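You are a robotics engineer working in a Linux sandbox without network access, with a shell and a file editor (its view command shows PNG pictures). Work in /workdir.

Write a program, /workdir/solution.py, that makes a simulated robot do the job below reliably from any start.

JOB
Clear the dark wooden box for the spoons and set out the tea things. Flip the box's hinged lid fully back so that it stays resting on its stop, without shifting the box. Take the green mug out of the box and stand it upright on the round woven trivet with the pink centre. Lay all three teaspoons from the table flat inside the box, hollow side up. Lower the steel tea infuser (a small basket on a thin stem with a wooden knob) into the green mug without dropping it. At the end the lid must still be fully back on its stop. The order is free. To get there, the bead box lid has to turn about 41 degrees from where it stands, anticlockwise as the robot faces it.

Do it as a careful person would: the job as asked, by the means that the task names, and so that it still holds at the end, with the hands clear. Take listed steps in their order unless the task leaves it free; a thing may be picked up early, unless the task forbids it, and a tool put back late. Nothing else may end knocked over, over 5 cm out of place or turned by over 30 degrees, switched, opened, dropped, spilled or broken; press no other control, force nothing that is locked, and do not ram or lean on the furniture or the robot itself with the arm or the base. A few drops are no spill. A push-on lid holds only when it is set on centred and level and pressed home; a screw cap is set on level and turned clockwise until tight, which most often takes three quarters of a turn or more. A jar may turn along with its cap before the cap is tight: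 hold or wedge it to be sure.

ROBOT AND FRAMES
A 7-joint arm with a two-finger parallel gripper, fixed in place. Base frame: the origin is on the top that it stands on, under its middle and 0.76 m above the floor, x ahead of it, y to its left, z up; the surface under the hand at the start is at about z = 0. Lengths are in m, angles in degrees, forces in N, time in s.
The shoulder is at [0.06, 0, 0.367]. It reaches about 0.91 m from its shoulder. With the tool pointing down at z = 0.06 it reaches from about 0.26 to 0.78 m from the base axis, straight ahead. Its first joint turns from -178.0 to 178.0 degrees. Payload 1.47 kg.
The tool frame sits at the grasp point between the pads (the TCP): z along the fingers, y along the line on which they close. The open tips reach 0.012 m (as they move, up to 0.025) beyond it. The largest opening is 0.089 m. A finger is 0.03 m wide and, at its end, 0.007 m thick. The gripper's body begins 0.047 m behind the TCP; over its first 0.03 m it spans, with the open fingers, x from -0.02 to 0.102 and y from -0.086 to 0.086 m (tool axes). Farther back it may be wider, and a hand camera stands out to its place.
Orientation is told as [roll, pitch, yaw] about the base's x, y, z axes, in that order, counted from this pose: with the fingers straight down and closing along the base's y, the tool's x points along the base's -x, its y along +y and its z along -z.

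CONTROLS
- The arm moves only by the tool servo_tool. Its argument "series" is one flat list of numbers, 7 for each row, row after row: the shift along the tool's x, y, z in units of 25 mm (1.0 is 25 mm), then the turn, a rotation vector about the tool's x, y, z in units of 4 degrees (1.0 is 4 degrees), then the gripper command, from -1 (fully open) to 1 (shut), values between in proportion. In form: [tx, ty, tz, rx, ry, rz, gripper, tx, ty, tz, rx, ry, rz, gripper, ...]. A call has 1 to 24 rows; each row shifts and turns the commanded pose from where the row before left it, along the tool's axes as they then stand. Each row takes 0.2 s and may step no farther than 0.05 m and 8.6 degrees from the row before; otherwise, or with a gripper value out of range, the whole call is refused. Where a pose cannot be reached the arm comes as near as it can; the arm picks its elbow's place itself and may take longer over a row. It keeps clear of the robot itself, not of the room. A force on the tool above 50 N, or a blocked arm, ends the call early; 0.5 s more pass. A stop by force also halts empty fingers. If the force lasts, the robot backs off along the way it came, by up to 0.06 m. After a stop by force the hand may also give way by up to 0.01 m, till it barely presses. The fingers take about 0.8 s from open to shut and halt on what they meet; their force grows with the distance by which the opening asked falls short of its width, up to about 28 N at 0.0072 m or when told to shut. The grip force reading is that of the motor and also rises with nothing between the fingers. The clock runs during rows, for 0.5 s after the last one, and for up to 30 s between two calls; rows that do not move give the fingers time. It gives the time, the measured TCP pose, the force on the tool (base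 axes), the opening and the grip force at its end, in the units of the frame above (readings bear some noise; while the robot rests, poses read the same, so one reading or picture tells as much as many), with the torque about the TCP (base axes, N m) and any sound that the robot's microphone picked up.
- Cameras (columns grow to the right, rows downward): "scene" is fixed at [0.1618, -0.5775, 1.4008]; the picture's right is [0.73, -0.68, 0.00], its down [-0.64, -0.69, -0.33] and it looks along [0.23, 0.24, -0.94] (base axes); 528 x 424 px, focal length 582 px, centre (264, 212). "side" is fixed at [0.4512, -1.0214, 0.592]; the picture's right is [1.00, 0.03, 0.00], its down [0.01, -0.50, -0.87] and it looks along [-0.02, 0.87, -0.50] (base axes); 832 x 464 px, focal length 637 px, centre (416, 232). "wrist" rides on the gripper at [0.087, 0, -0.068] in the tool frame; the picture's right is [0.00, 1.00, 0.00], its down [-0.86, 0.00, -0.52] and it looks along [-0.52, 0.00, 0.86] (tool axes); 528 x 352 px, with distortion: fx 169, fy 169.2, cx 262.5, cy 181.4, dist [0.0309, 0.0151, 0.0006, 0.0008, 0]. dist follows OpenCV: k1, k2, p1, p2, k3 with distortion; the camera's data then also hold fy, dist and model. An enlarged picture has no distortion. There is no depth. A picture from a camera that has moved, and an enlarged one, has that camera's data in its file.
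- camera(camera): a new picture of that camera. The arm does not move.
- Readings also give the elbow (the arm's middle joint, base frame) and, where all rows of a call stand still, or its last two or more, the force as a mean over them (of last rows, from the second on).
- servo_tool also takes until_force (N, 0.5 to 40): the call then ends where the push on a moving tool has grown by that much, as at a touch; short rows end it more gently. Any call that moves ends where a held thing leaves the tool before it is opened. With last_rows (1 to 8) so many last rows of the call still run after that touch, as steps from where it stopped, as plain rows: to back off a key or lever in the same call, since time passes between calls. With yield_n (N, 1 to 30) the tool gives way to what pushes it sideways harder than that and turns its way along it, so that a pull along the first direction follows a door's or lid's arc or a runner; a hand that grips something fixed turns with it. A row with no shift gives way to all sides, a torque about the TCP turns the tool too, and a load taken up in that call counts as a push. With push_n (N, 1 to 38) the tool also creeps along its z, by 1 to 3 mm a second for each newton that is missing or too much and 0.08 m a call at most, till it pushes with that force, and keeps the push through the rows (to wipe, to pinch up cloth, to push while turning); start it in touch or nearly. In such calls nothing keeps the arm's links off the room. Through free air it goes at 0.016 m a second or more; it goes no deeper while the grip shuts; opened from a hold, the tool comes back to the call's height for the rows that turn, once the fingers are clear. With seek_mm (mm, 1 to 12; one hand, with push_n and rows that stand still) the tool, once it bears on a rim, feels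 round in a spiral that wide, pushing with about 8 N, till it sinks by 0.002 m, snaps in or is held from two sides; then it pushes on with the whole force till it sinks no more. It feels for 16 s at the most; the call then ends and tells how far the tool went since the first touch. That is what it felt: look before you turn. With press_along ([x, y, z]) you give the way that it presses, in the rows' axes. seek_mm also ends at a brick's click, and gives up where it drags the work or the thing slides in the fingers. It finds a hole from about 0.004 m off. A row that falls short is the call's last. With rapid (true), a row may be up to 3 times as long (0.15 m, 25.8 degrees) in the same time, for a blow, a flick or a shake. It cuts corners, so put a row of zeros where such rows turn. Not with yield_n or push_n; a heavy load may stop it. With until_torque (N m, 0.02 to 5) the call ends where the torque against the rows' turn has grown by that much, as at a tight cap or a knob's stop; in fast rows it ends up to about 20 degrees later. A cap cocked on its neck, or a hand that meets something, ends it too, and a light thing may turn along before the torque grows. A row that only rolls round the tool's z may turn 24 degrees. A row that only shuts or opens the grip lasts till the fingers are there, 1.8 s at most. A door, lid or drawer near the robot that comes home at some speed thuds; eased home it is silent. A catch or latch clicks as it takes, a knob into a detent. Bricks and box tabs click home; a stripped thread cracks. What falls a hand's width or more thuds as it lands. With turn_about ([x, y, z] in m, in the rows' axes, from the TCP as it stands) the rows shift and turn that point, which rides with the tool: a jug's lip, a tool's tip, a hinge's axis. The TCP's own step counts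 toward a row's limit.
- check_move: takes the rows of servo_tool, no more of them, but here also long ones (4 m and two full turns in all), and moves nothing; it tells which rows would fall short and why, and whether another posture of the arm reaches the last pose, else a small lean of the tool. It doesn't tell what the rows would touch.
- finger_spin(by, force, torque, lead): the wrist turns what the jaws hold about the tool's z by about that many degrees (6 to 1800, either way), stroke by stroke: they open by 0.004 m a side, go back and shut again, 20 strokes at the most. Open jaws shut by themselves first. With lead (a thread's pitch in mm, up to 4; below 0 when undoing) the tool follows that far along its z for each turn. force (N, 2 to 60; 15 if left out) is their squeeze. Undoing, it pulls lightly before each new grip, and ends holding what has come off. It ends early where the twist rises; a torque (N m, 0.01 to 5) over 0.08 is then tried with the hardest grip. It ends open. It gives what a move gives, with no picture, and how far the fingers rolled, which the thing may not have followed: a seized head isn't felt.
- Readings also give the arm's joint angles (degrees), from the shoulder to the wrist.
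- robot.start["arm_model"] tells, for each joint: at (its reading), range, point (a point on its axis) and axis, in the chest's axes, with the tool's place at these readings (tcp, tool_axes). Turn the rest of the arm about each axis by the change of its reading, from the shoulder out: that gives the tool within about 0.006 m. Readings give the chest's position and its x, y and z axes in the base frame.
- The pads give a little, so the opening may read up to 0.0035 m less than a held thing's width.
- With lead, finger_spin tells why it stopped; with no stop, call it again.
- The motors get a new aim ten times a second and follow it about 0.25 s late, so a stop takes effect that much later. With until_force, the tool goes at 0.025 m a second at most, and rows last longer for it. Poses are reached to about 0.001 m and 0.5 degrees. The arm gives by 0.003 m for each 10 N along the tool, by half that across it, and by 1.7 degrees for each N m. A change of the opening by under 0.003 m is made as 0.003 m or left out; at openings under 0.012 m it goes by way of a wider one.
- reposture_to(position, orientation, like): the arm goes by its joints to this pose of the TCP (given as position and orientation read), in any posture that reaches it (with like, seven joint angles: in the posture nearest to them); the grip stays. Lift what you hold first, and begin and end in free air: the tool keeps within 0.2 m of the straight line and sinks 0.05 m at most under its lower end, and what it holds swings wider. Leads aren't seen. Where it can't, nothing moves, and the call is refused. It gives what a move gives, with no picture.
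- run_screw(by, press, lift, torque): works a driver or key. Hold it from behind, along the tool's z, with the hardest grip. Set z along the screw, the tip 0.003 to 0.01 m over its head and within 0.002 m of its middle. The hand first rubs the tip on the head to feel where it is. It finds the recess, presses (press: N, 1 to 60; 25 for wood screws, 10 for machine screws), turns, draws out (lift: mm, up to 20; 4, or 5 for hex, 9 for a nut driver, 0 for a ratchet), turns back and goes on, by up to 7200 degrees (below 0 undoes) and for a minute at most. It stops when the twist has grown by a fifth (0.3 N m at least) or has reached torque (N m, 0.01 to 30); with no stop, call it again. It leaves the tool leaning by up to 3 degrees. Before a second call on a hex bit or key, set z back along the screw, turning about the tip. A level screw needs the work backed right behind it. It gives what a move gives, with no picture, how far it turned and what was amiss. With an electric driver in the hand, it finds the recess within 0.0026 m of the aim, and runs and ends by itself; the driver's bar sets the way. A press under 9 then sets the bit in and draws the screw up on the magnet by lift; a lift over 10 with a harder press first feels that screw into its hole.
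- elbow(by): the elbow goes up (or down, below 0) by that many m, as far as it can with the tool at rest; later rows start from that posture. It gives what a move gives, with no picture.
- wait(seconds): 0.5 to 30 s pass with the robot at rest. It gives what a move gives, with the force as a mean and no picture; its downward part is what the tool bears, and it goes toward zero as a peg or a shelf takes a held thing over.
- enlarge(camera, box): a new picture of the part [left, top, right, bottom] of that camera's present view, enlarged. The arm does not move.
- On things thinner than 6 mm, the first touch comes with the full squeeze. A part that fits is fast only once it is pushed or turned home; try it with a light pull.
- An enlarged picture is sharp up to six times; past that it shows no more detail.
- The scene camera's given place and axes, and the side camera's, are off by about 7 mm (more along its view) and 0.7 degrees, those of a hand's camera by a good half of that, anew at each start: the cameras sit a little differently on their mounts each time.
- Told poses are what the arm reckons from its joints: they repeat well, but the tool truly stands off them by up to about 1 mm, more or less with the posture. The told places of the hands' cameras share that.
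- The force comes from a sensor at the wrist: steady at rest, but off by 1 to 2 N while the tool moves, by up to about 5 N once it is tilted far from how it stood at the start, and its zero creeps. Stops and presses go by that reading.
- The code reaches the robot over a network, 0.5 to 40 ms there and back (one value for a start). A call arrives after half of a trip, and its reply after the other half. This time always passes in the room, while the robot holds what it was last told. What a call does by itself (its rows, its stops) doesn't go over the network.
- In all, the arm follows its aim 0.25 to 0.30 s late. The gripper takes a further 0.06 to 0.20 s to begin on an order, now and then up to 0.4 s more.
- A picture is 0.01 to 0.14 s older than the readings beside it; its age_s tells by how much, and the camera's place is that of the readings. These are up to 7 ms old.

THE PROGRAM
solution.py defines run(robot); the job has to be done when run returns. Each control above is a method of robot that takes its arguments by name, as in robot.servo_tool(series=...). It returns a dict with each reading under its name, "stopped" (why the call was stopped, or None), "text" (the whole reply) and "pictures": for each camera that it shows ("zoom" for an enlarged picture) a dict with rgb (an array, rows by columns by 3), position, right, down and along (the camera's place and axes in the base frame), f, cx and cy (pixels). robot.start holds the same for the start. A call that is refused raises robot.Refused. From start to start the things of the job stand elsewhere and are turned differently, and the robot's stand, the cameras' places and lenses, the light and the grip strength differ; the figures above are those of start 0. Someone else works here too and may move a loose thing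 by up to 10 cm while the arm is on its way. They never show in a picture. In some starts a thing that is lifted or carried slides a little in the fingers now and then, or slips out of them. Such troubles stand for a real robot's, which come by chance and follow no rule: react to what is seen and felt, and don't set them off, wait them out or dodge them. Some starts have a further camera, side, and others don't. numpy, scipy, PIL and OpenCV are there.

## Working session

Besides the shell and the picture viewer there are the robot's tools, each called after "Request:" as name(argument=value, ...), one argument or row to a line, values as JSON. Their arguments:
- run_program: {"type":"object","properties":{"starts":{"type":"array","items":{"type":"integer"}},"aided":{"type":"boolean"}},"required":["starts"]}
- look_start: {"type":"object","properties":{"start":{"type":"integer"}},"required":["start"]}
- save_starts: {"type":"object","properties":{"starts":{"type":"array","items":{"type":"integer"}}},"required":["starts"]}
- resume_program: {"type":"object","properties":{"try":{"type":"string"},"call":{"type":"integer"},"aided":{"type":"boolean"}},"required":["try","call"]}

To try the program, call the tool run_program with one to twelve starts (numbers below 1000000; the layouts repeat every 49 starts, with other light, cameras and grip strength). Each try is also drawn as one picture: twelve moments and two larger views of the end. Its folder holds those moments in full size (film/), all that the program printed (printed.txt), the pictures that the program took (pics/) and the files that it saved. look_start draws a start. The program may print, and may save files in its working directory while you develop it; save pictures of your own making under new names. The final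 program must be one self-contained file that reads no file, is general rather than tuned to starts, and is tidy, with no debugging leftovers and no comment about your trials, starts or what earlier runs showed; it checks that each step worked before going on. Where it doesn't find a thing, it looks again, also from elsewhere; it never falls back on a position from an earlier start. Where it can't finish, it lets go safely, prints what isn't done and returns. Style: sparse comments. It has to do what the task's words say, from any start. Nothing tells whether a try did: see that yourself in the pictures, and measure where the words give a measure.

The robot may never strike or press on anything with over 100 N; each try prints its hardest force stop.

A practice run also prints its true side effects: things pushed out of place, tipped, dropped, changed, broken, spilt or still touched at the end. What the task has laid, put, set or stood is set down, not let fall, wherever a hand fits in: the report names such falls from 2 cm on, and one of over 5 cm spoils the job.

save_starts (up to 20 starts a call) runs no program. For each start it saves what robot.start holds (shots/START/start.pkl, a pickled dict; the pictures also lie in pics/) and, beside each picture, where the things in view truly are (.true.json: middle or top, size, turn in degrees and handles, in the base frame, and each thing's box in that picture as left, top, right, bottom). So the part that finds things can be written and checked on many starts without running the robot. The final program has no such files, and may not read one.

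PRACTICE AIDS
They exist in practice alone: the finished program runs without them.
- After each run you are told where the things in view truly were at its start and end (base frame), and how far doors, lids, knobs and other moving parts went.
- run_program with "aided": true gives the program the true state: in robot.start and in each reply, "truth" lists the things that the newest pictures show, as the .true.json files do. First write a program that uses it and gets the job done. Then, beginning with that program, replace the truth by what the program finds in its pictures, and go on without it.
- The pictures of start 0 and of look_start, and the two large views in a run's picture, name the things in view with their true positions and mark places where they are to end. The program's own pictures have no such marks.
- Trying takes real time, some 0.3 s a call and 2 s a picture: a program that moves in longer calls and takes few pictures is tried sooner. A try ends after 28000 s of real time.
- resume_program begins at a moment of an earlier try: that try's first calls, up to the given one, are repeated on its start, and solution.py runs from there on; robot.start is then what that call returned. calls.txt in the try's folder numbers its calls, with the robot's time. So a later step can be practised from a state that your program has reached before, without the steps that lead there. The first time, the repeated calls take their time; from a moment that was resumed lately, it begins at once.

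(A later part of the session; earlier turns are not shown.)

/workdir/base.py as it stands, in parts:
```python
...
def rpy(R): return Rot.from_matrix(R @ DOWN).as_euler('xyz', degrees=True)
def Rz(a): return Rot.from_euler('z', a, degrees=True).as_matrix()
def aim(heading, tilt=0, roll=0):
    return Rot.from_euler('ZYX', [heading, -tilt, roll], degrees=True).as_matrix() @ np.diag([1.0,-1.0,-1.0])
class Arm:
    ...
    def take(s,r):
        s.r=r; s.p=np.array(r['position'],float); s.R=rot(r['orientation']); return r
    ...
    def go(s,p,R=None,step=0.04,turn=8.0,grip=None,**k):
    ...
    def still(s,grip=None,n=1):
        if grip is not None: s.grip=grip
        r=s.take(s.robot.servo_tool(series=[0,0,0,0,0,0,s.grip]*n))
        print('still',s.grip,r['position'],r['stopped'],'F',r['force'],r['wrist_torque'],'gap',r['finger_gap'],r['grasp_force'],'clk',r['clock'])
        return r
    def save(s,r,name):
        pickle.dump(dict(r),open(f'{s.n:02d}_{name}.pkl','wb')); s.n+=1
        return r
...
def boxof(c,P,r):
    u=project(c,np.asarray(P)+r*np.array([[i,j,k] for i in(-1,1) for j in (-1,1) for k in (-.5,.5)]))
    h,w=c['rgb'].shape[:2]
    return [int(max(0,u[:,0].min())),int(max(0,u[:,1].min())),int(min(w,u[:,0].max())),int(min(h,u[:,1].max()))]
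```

View /workdir/v/m1.png

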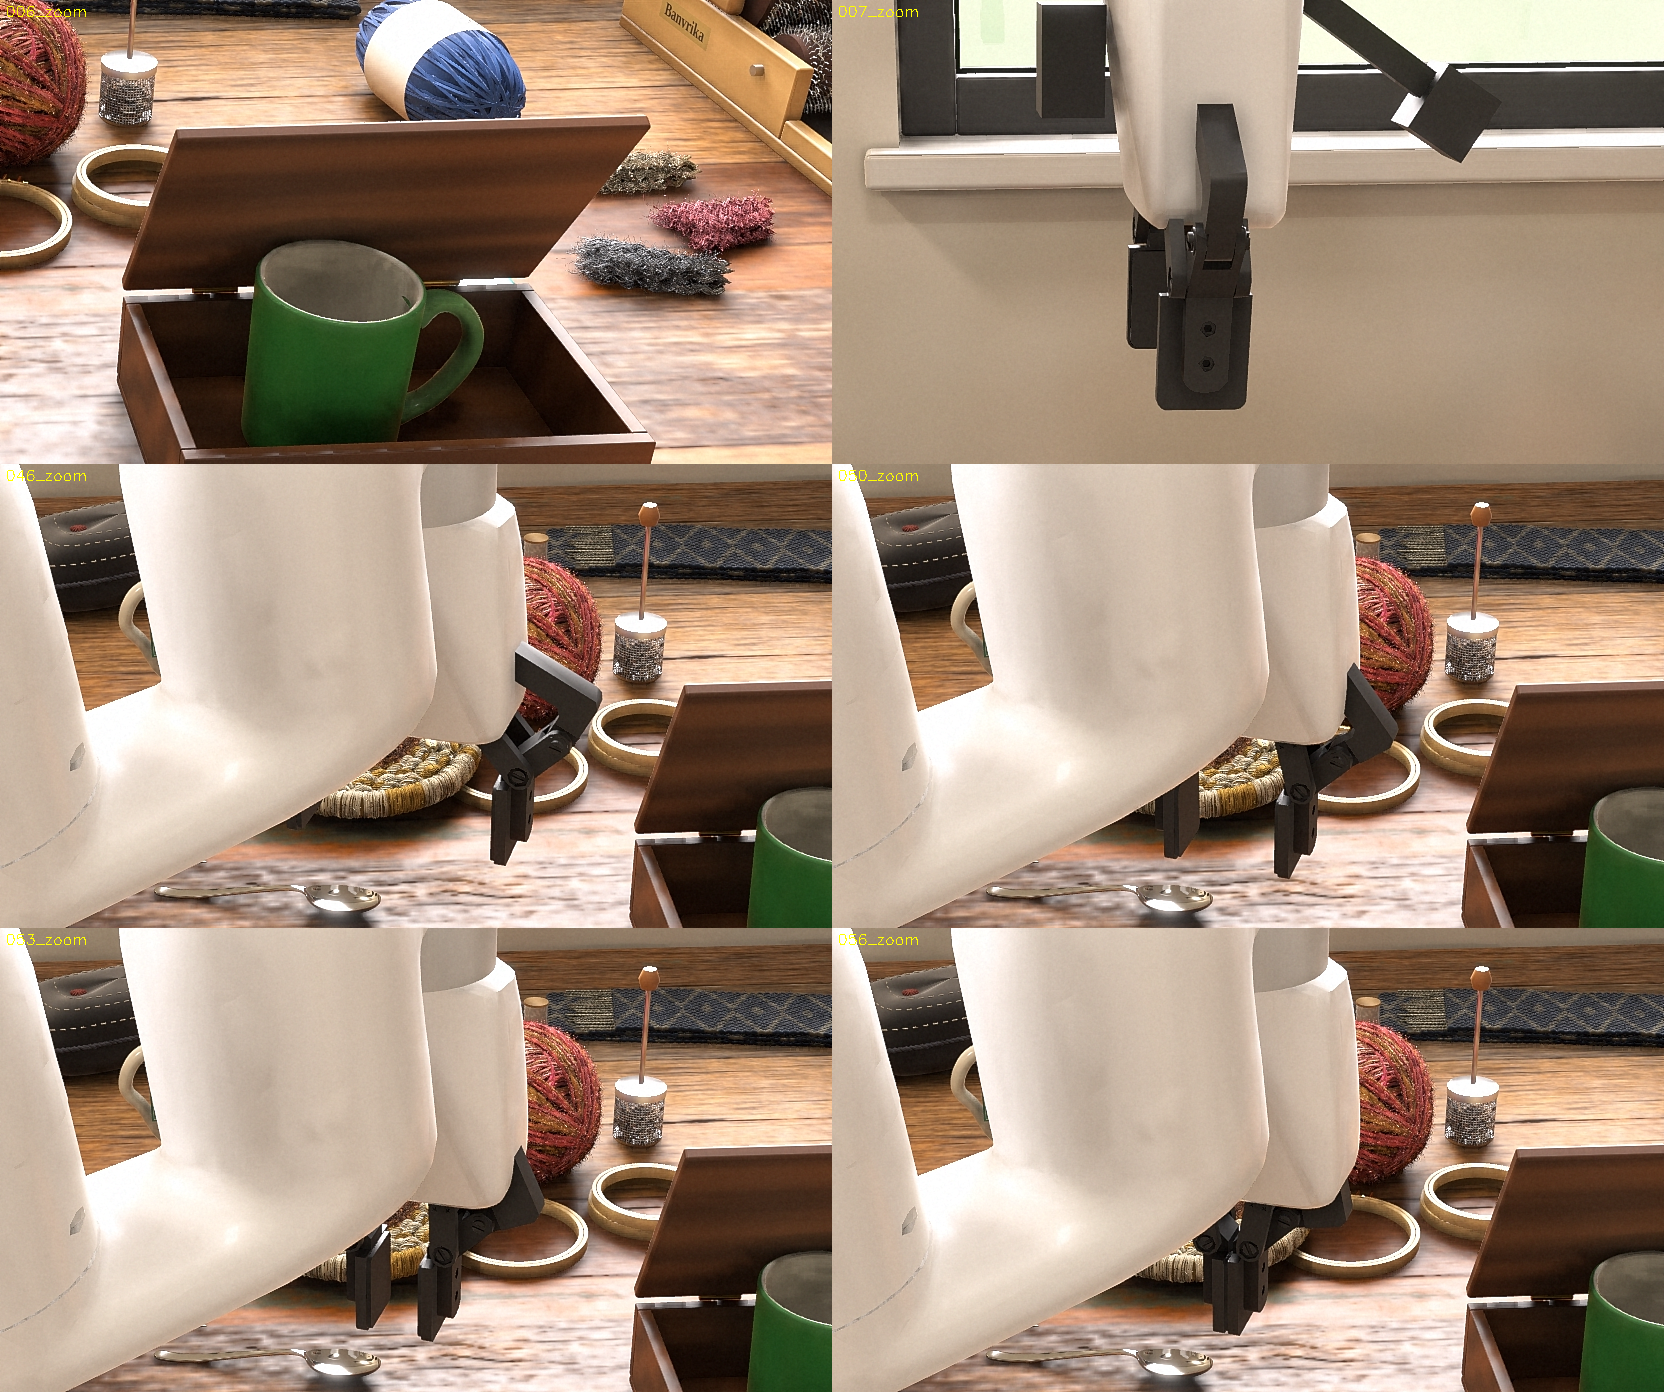

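View /workdir/v/m.png

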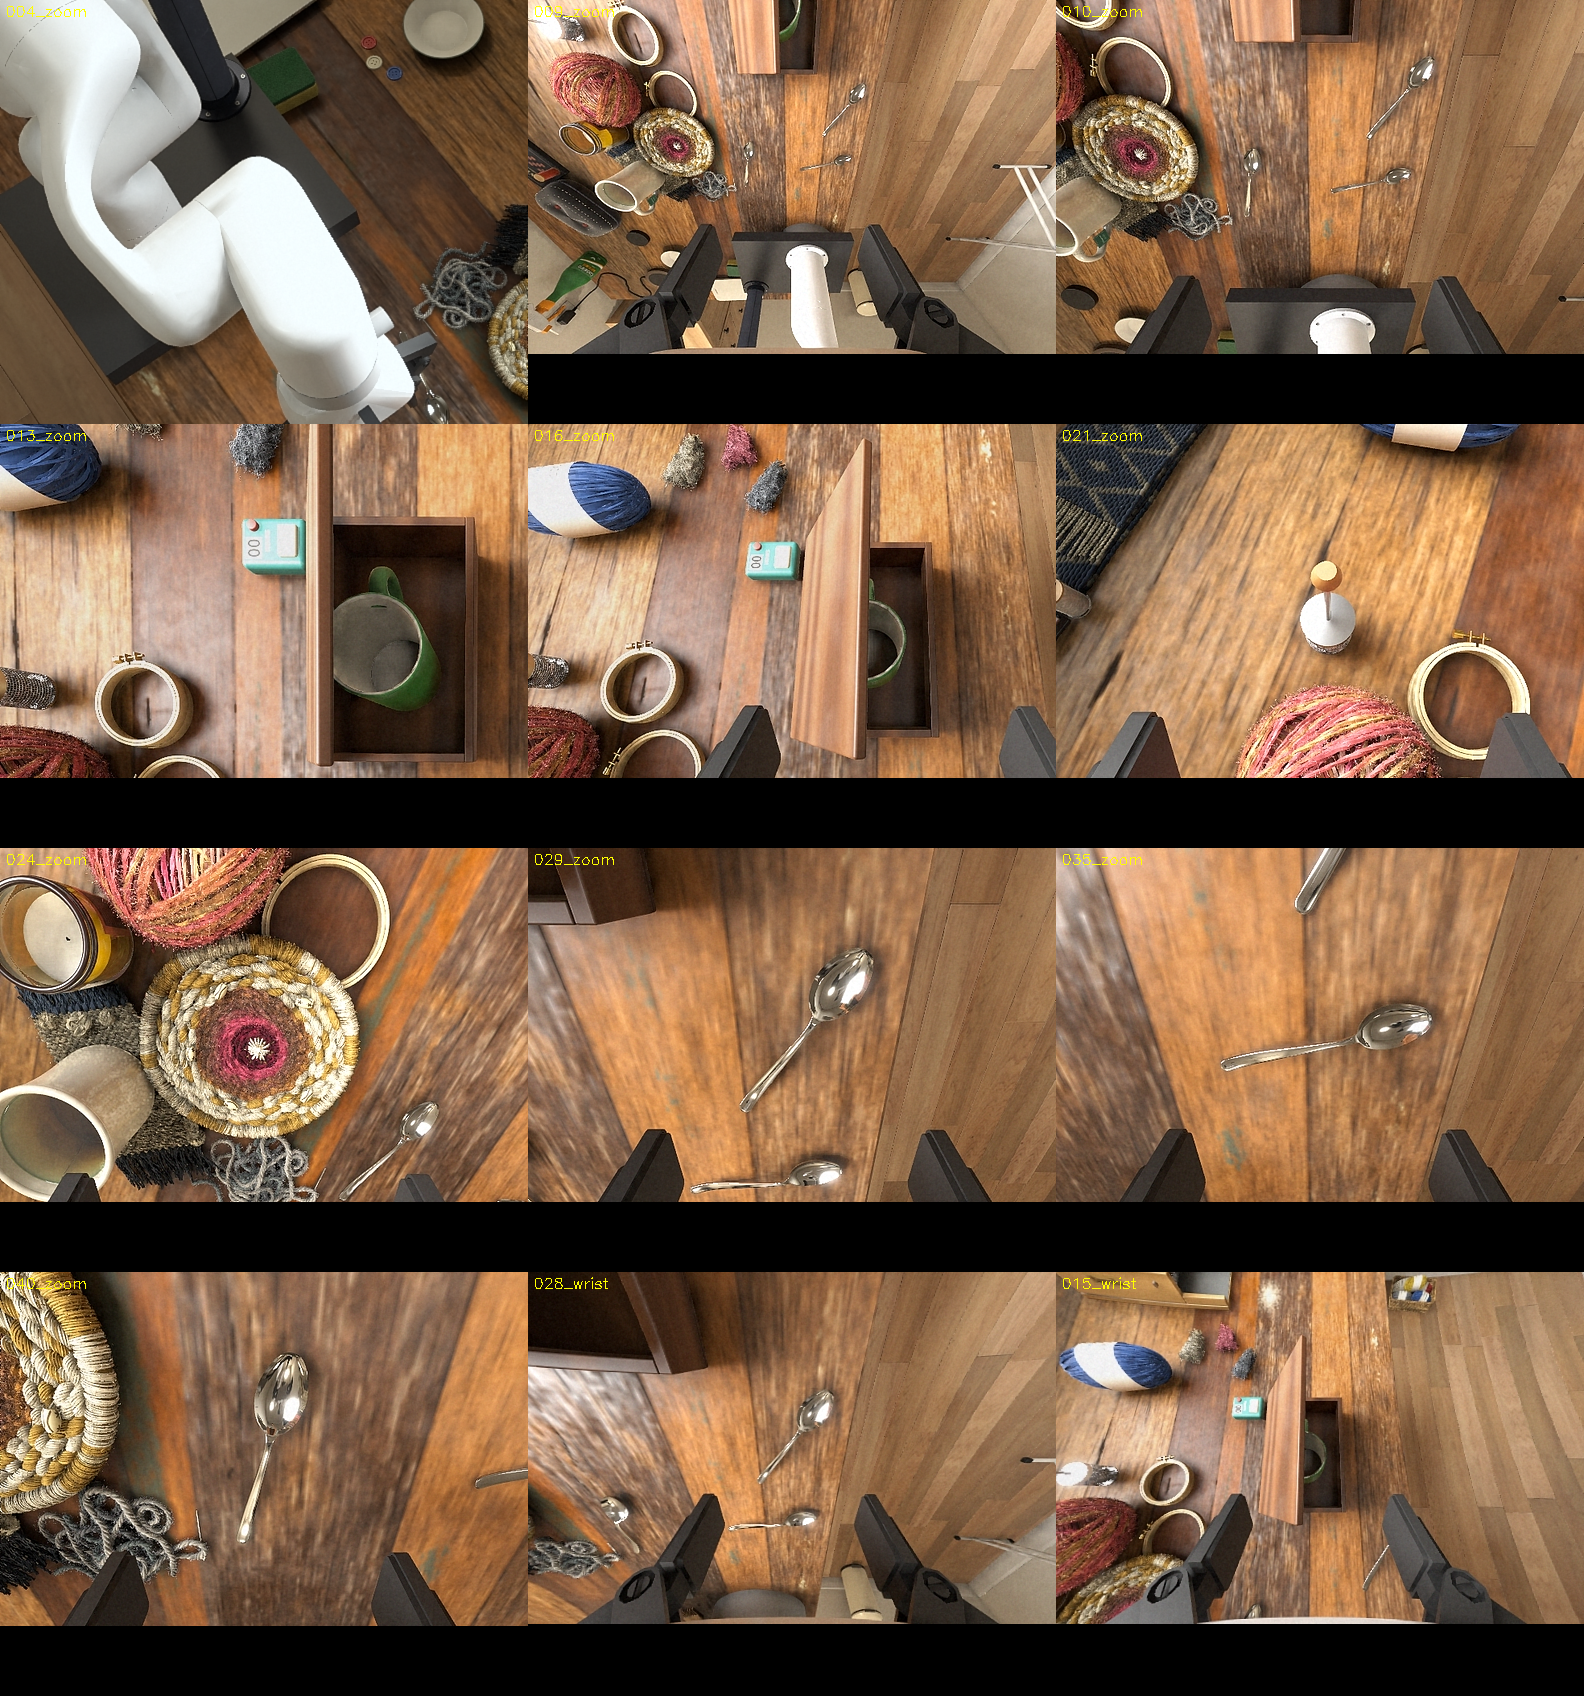

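```bash
cd /workdir; cat >> base.py <<'E'
SH=np.array([0.06,0.0])
def wrap(a): return (a+180)%360-180
def azim(p): return np.degrees(np.arctan2(p[1]-SH[1],p[0]-SH[0]))
def gcmd(gap): return float(np.clip(1-2*gap/0.0888,-1,1))
class Arm2(Arm):
    def path(s,poses,**k):
        rows=[];p0,R0=s.p,s.R
        for p,R in poses:
            rows.append([*(R0.T@(p-p0)/0.025),*(np.degrees(Rot.from_matrix(R0.T@R).as_rotvec())/4),s.grip]); p0,R0=p,R
        for i in range(0,len(rows),24):
            r=s.take(s.robot.servo_tool(series=[float(x) for row in rows[i:i+24] for x in row],**k))
            if r['stopped']: break
        print('path',np.round(p,4),'err',np.round((s.p-p)*1000,1),np.round(np.degrees(Rot.from_matrix(R.T@s.R).magnitude()),2),r['stopped'],'F',r['force'],'q',r['joint angles'],'gap',r['finger_gap'],'clk',r['clock'])
        return r
    def swing(s,p,R,step=0.04):
        def polar(p,R):
            az=azim(p); e=Rot.from_matrix(Rz(-az)@R@np.diag([1.,-1,-1])).as_euler('ZYX',degrees=True)
            return np.array([np.hypot(*(p[:2]-SH)),az,p[2],*e])
        p=np.array(p,float);a,b=polar(s.p,s.R),polar(p,R)
        def at(t):
            r,az,z,*e=a+(b-a)*t
            return np.array([SH[0]+r*np.cos(np.radians(az)),r*np.sin(np.radians(az)),z]),Rz(az)@Rot.from_euler('ZYX',e,degrees=True).as_matrix()@np.diag([1.,-1,-1])
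        n=1
        while True:
            P=[at(t) for t in np.linspace(0,1,n+1)]
            if all(np.linalg.norm(u[0]-v[0])<step and np.degrees(Rot.from_matrix(u[1].T@v[1]).magnitude())<8 for u,v in zip(P,P[1:])): break
            n+=1
        return s.path(P[1:])
    def pic(s,cam,name=None):
        r=s.robot.camera(camera=cam)
        if name: s.save(r,name)
        s.last=r
        return r['pictures'][cam]
    def zoom(s,cam,P,rad,name):
        c=s.pic(cam) if cam=='wrist' or cam not in s.robot.start['pictures'] else s.robot.start['pictures'][cam]
        try: s.save(s.robot.enlarge(camera=cam,box=boxof(c,P,rad)),name)
        except s.robot.Refused as e: print('refused',e)
def things(r):
    T=r['truth']
    return T['things'] if isinstance(T,dict) else T
E
cat base.py > solution.py; cat >> solution.py <<'E'
def run(robot):
    a=Arm2(robot)
    T=things(robot.start)
    g=lambda n:[t for t in T if t['name']==n]
    r=a.take(robot.reposture_to(position=[0.45,0.0,0.35],orientation=rpy(aim(0)).tolist(),like=[0,0,0,110,0,70,0]))
    # gripper outline
    a.swing([0.42,-0.13,0.3],aim(90))
    for gr in (-1,0.3,0.6,1):
        a.still(gr,3); a.zoom('side',a.p+[0,0,.07],0.11,'grip')
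    a.swing([0.42,-0.13,0.3],aim(0)); a.zoom('side',a.p+[0,0,.1],0.14,'grip')
    a.swing([0.42,0.06,0.2],aim(0))
    for gap in (0.03,0.0):
        a.still(gcmd(gap),2)
        a.go([0.42,0.06,0.04]); a.go([0.42,0.06,0.04]);a.go([0.42,0.06,0.04])
        r=a.go([0.42,0.06,0.015],step=0.002,until_force=3); print(r['text']); a.still(n=2); a.go([0.42,0.06,0.04])
    for sp in g('teaspoon')[:1]:
        c=np.array(sp['centre'])
        a.still(-1)
        a.swing([0.42,0.06,0.2],aim(0))
        for k,(h,off) in enumerate([(0,[0.087,0,0]),(90,[0.03,0,0]),(-90,[0.03,0,0]),(90,[-0.03,0,0]),(0,[0.0,0,0])]):
            R=aim(sp['yaw']+h); p=c-R@np.array(off); p[2]=0.2
            a.swing(p,R); p[2]=0.09; a.go(p); a.zoom('wrist',c,0.07,'sp'); p[2]=0.2; a.go(p)
        a.zoom('side',c,0.07,'spside')
    inf=g('filled tea infuser')[0]; c=np.array(inf['centre'])
    a.zoom('side',c,0.08,'infside')
    b=g('bead box')[0]; O=np.array([*b['top'][:2],0]); B=Rz(b['yaw'])
    a.swing(O+B@[-0.1,-0.1,0.28],aim(b['yaw'])); a.zoom('wrist',O+[0,0,.1],0.13,'box')
    a.swing(O+B@[-0.05,0.08,0.28],aim(b['yaw'])); a.zoom('wrist',O+[0,0,.1],0.13,'box')
    a.swing(O+B@[-0.05,-0.05,0.28],aim(b['yaw']-90)); a.zoom('wrist',O+[0,0,.1],0.13,'box')
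    def lidpose(ang,d):
        t=np.radians(ang); u=np.array([0,-np.cos(t),np.sin(t)]); n=np.array([0,np.sin(t),np.cos(t)])
        return O+B@(np.array([-0.05,0.072,0.055])+d*u+0.0045*n), aim(b['yaw'],0,90-ang)
    a.grip=gcmd(0.024)
    a.swing(*lidpose(58.6,0.24)); a.go(*lidpose(58.6,0.19))
    a.zoom('wrist',a.p,0.08,'lid')
    a.go(*lidpose(58.6,0.153),step=0.01,until_force=4)
    a.zoom('side',a.p,0.15,'lid')
    for a0,a1 in ((58.6,75),(75,90),(90,96),(96,100)):
        a.path([lidpose(t,0.153) for t in np.linspace(a0,a1,7)[1:]]); a.pic('side'); print([t.get('now') for t in things(a.last) if 'lid' in t['name']])
    a.go(*lidpose(100,0.22)); a.grip=-1
    a.swing(O+B@[-0.1,-0.05,0.28],aim(b['yaw'])); a.zoom('wrist',O+[0,0,.1],0.13,'box')
    a.zoom('side',O+[0,0,.1],0.15,'box')
    m=O+B@[-0.02,0.005,0]
    R=aim(b['yaw']-50)
    a.swing(m+[0,0,.25],R); a.go(m+[0,0,.15]); a.zoom('wrist',m+[0,0,.1],0.08,'mug')
    a.go(m+[0,0,.08],step=0.01,until_force=4); a.zoom('side',O+[0,0,.1],0.15,'mug')
    a.still(1,2); a.go(m+[0,0,.2],step=0.02); a.still(n=3); a.zoom('wrist',a.p,0.08,'mug')
    a.go(m+B@[0,-0.03,.3],step=0.02)
    tr=np.array([*g('round weaving')[0]['centre'][:2],0])
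    R=aim(b['yaw']-50-45)
    a.swing(tr+[0,0,.3],R,0.03); a.go(tr+[0,0,.12]); a.still(n=3)
    r=a.go(tr+[0,0,.09],step=0.002,until_force=3); a.still(n=3); a.zoom('side',tr+[0,0,.1],0.12,'mugset')
    a.still(-1,2); a.go(tr+[0,0,.3]); a.pic('side'); print([t for t in things(a.last) if t['name'] in('mug','round weaving')])
    for sp,y in zip(g('teaspoon'),(0.022,-0.008,-0.038)):
        c=np.array(sp['centre']); h=sp['yaw']
        if abs(wrap(h-azim(c)))>90: h+=180
        p=c-Rz(sp['yaw'])@[0.008,0,0]; p[2]=0.25; R=aim(h); a.grip=gcmd(0.03)
        a.swing(p,R); p[2]=0.05; a.go(p); p[2]=0.027; a.go(p,step=0.005); a.still(1,2); p[2]=0.1; a.go(p,step=0.02); a.still(n=3)
        a.zoom('side',a.p,0.08,'held'); print([t for t in things(a.last) if t['name'] in('teaspoon',)]); a.zoom('wrist',a.p-[0,0,.02],0.07,'held')
        p[2]=0.25; a.go(p)
        q=O+B@[0,y,0.25]; a.swing(q,aim(b['yaw'])); q[2]=0.05; a.go(q); q[2]=0.033; a.go(q,step=0.004,until_force=4); a.still(gcmd(0.018),2)
        a.zoom('side',a.p+[0,0,.05],0.13,'put')
        q[2]=0.25; a.go(q); a.zoom('wrist',O,0.11,'inbox')
    c=np.array(inf['centre']); c[2]=0.13; az=azim(c); R=aim(az,35); a.grip=gcmd(0.05)
    a.swing(c-R[:,2]*0.05+[0,0,.15],aim(az,20)); a.zoom('wrist',c-[0,0,.06],0.07,'inf')
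    a.swing(c-R[:,2]*0.09,R); a.zoom('wrist',c-[0,0,.06],0.07,'inf')
    a.go(c-R[:,2]*0.008,R,step=0.01); a.still(1,2); a.go(a.p+[0,0,.14],step=0.02); a.still(n=3); a.zoom('side',a.p-[0,0,.05],0.1,'infheld'); a.zoom('wrist',a.p-[0,0,.05],0.07,'infheld')
    R=aim(azim(tr),35); q=tr-R[:,2]*0.008+[0,0,0.3]
    a.swing(q,R,0.03); a.zoom('wrist',tr+[0,0,.15],0.07,'infheld'); q[2]=0.19; a.go(q,step=0.02); q[2]=0.15; a.go(q,step=0.002,until_force=2); a.still(n=3)
    a.still(gcmd(0.05),2); a.go(a.p-R[:,2]*0.08); a.zoom('side',tr+[0,0,.1],0.12,'end');a.zoom('wrist',tr+[0,0,.1],0.08,'end'); a.pic('scene')
E
```

```text
(no output)
```

Request:
run_program(
  starts=[3],
  aided=true,
)

```text
start 3: the program ran to its end; ended at 211 s after 184 calls; force stops 0; side effects: none; picture: runs/005_start3/film.png
truly, at the start (base frame, m): bead box lid middle [0.65, 0.105, 0.124], turned to 58.6 degrees (shut 0.0, open 100.0); mug middle [0.648, 0.075, 0.054], turned 0.0 degrees; round weaving middle [0.387, 0.336, 0.021], turned 0.0 degrees; teaspoon middle [0.465, -0.07, 0.007], turned -34.0 degrees; bead box top [0.65, 0.07, 0.006], turned 0.0 degrees; teaspoon middle [0.332, -0.042, 0.007], turned -73.0 degrees; teaspoon middle [0.326, 0.168, 0.007], turned -13.0 degrees; filled tea infuser middle [0.612, 0.465, 0.07], turned 27.0 degrees
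truly, at the end (base frame, m): bead box lid middle [0.65, 0.159, 0.132], turned to 100.0 degrees (shut 0.0, open 100.0); mug middle [0.398, 0.322, 0.07], turned -45.0 degrees; round weaving middle [0.387, 0.336, 0.019], turned 0.0 degrees; teaspoon middle [0.657, 0.09, 0.013], turned 0.0 degrees; bead box top [0.649, 0.07, 0.006], turned 0.0 degrees; teaspoon middle [0.657, 0.056, 0.013], turned 0.0 degrees; teaspoon middle [0.656, 0.026, 0.013], turned -1.0 degrees; filled tea infuser middle [0.385, 0.337, 0.099], turned 33.0 degrees; tea bag tag middle [0.254, 0.415, 0.062], turned to 0.1 degrees (shut -35.0, open 35.0); cream mug middle [0.283, 0.442, 0.06], turned 1.0 degrees; short speckled yarn middle [0.272, 0.284, 0.005]; long speckled yarn middle [0.26, 0.287, 0.006]; charcoal yarn middle [0.258, 0.277, 0.004]; slate yarn middle [0.259, 0.272, 0.003]; thick speckled yarn middle [0.253, 0.26, 0.007]; blue-grey yarn middle [0.234, 0.287, 0.005]
truly, parts that move: bead box lid turns from 0 (shut) to 100 (open) degrees: 58.6 at the start, 58.6 to 100 on the way, 100 at the end; count key slides from 0 (shut) to 3 (open) mm: -0 at the start, -0 to -0 on the way, -0 at the end; red clear key slides from 0 (shut) to 3 (open) mm: -0 at the start, -0 to -0 on the way, -0 at the end; tea bag tag turns from -35 (shut) to 35 (open) degrees: 1.2 at the start, 0.1 to 1.2 on the way, 0.1 at the end; ten-centimetre embroidery hoop screw turns from 0 (shut) to 360 (open) degrees: 0 at the start, 0 to 0 on the way, 0 at the end; smallest embroidery hoop screw turns from 0 (shut) to 360 (open) degrees: 0 at the start, 0 to 0 on the way, 0 at the end
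7, -12.3] gap 0.0071 clk 179.7
go [0.65  0.032 0.05 ] err [0.4 0.1 0.1] 0.0 None F [-0.1, -0.5, -0.6] q [30.7, 53.8, -32.5, 94.6, 39.1, 43.4, -20.1] gap 0.0071 clk 181.5 [] 10.1
go [0.65  0.032 0.033] err [0.1 0.5 5.8] 0.1 stopped in row 5: the force on the tool changed by as much as was asked; the commanded pose now lies on the row's line, as far along as the tool got F [-0.3, 0.6, 0.2] q [30.1, 55.1, -31.5, 94.1, 39.4, 42.5, -20.2] gap 0.0071 clk 183.2 [] 9.0
still 0.5945945945945946 [0.6504, 0.034, 0.0404] None F [-0.6, 2.3, 2.3] [-0.07, -0.06, 0.0] gap 0.0177 0.0 clk 184.6
go [0.65  0.032 0.25 ] err [-1.1 -2.4 -2.2] 0.14 None F [-0.4, -0.4, -0.3] q [36.9, 34.2, -42.9, 93.0, 25.4, 63.0, -12.7] gap 0.0179 clk 186.4 [] 7.4
path [0.5901 0.4465 0.321 ] err [ 0.1  0.5 -0.3] 0.35 None F [0.1, -0.7, 0.1] q [62.1, 33.5, -29.2, 82.7, 20.9, 48.6, -11.9] gap 0.0499 clk 189.5
path [0.5725 0.4317 0.2037] err [-1.5  0.2  0.2] 0.39 None F [-0.1, -0.8, -0.3] q [55.8, 32.9, -13.0, 108.8, 40.1, 5.3, -32.0] gap 0.0499 clk 191.0
go [0.6085 0.462  0.1366] err [1.  0.1 0.3] 0.28 None F [0.0, -0.4, 0.0] q [51.6, 48.5, -9.4, 94.0, 39.7, 3.9, -31.2] gap 0.0499 clk 193.5 [] 12.3
still 1 [0.6097, 0.4624, 0.1367] None F [0.2, -0.7, -0.1] [0.06, 0.0, 0.02] gap 0.0156 28.0 clk 195.1
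go [0.6097 0.4624 0.2767] err [ 0.1 -1.1  0.1] 0.0 None F [0.2, -0.3, -0.8] q [62.2, 34.7, -25.0, 95.4, 32.4, 19.7, -21.8] gap 0.0156 clk 197.2 [] 9.8
still 1 [0.6098, 0.4613, 0.2764] None F [0.1, -0.4, -0.7] [0.06, -0.01, 0.01] gap 0.0156 27.4 clk 198.4
path [0.3838 0.3327 0.3066] err [-0.7 -0.5 -0.6] 0.43 None F [0.1, -0.6, -0.9] q [72.1, -17.6, -30.9, 151.8, -31.2, 9.6, 22.8] gap 0.0156 clk 201.0
go [0.3838 0.3327 0.19  ] err [ 1.2 -0.3  0. ] 0.0 None F [-0.4, -0.2, -0.5] q [39.7, 6.5, 5.6, 156.4, -0.4, -18.1, -0.4] gap 0.0156 clk 203.3 [] 9.3
go [0.3838 0.3327 0.15  ] err [ 0.7 -0.4 16.5] 0.1 stopped in row 14: the force on the tool changed by as much as was asked; the commanded pose now lies on the row's line, as far along as the tool got F [0.0, -0.6, -0.7] q [40.8, 12.0, 4.9, 155.8, 1.2, -23.0, -1.8] gap 0.0156 clk 206.7 [] 16.0
still 1 [0.3846, 0.3326, 0.1668] None F [0.2, -0.6, -0.5] [0.1, 0.03, 0.02] gap 0.0156 27.4 clk 207.9
still -0.12612612612612617 [0.3846, 0.3326, 0.1668] None F [0.2, -0.7, -0.1] [0.1, 0.02, 0.02] gap 0.0499 0.1 clk 209.5
go [0.3526 0.2997 0.2323] err [-0.8 -0.5 -0.1] 0.1 None F [-0.1, -0.5, -0.1] q [43.3, -11.0, -2.0, 165.1, -15.3, -9.6, 11.2] gap 0.0499 clk 210.7 [] 4.9
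```

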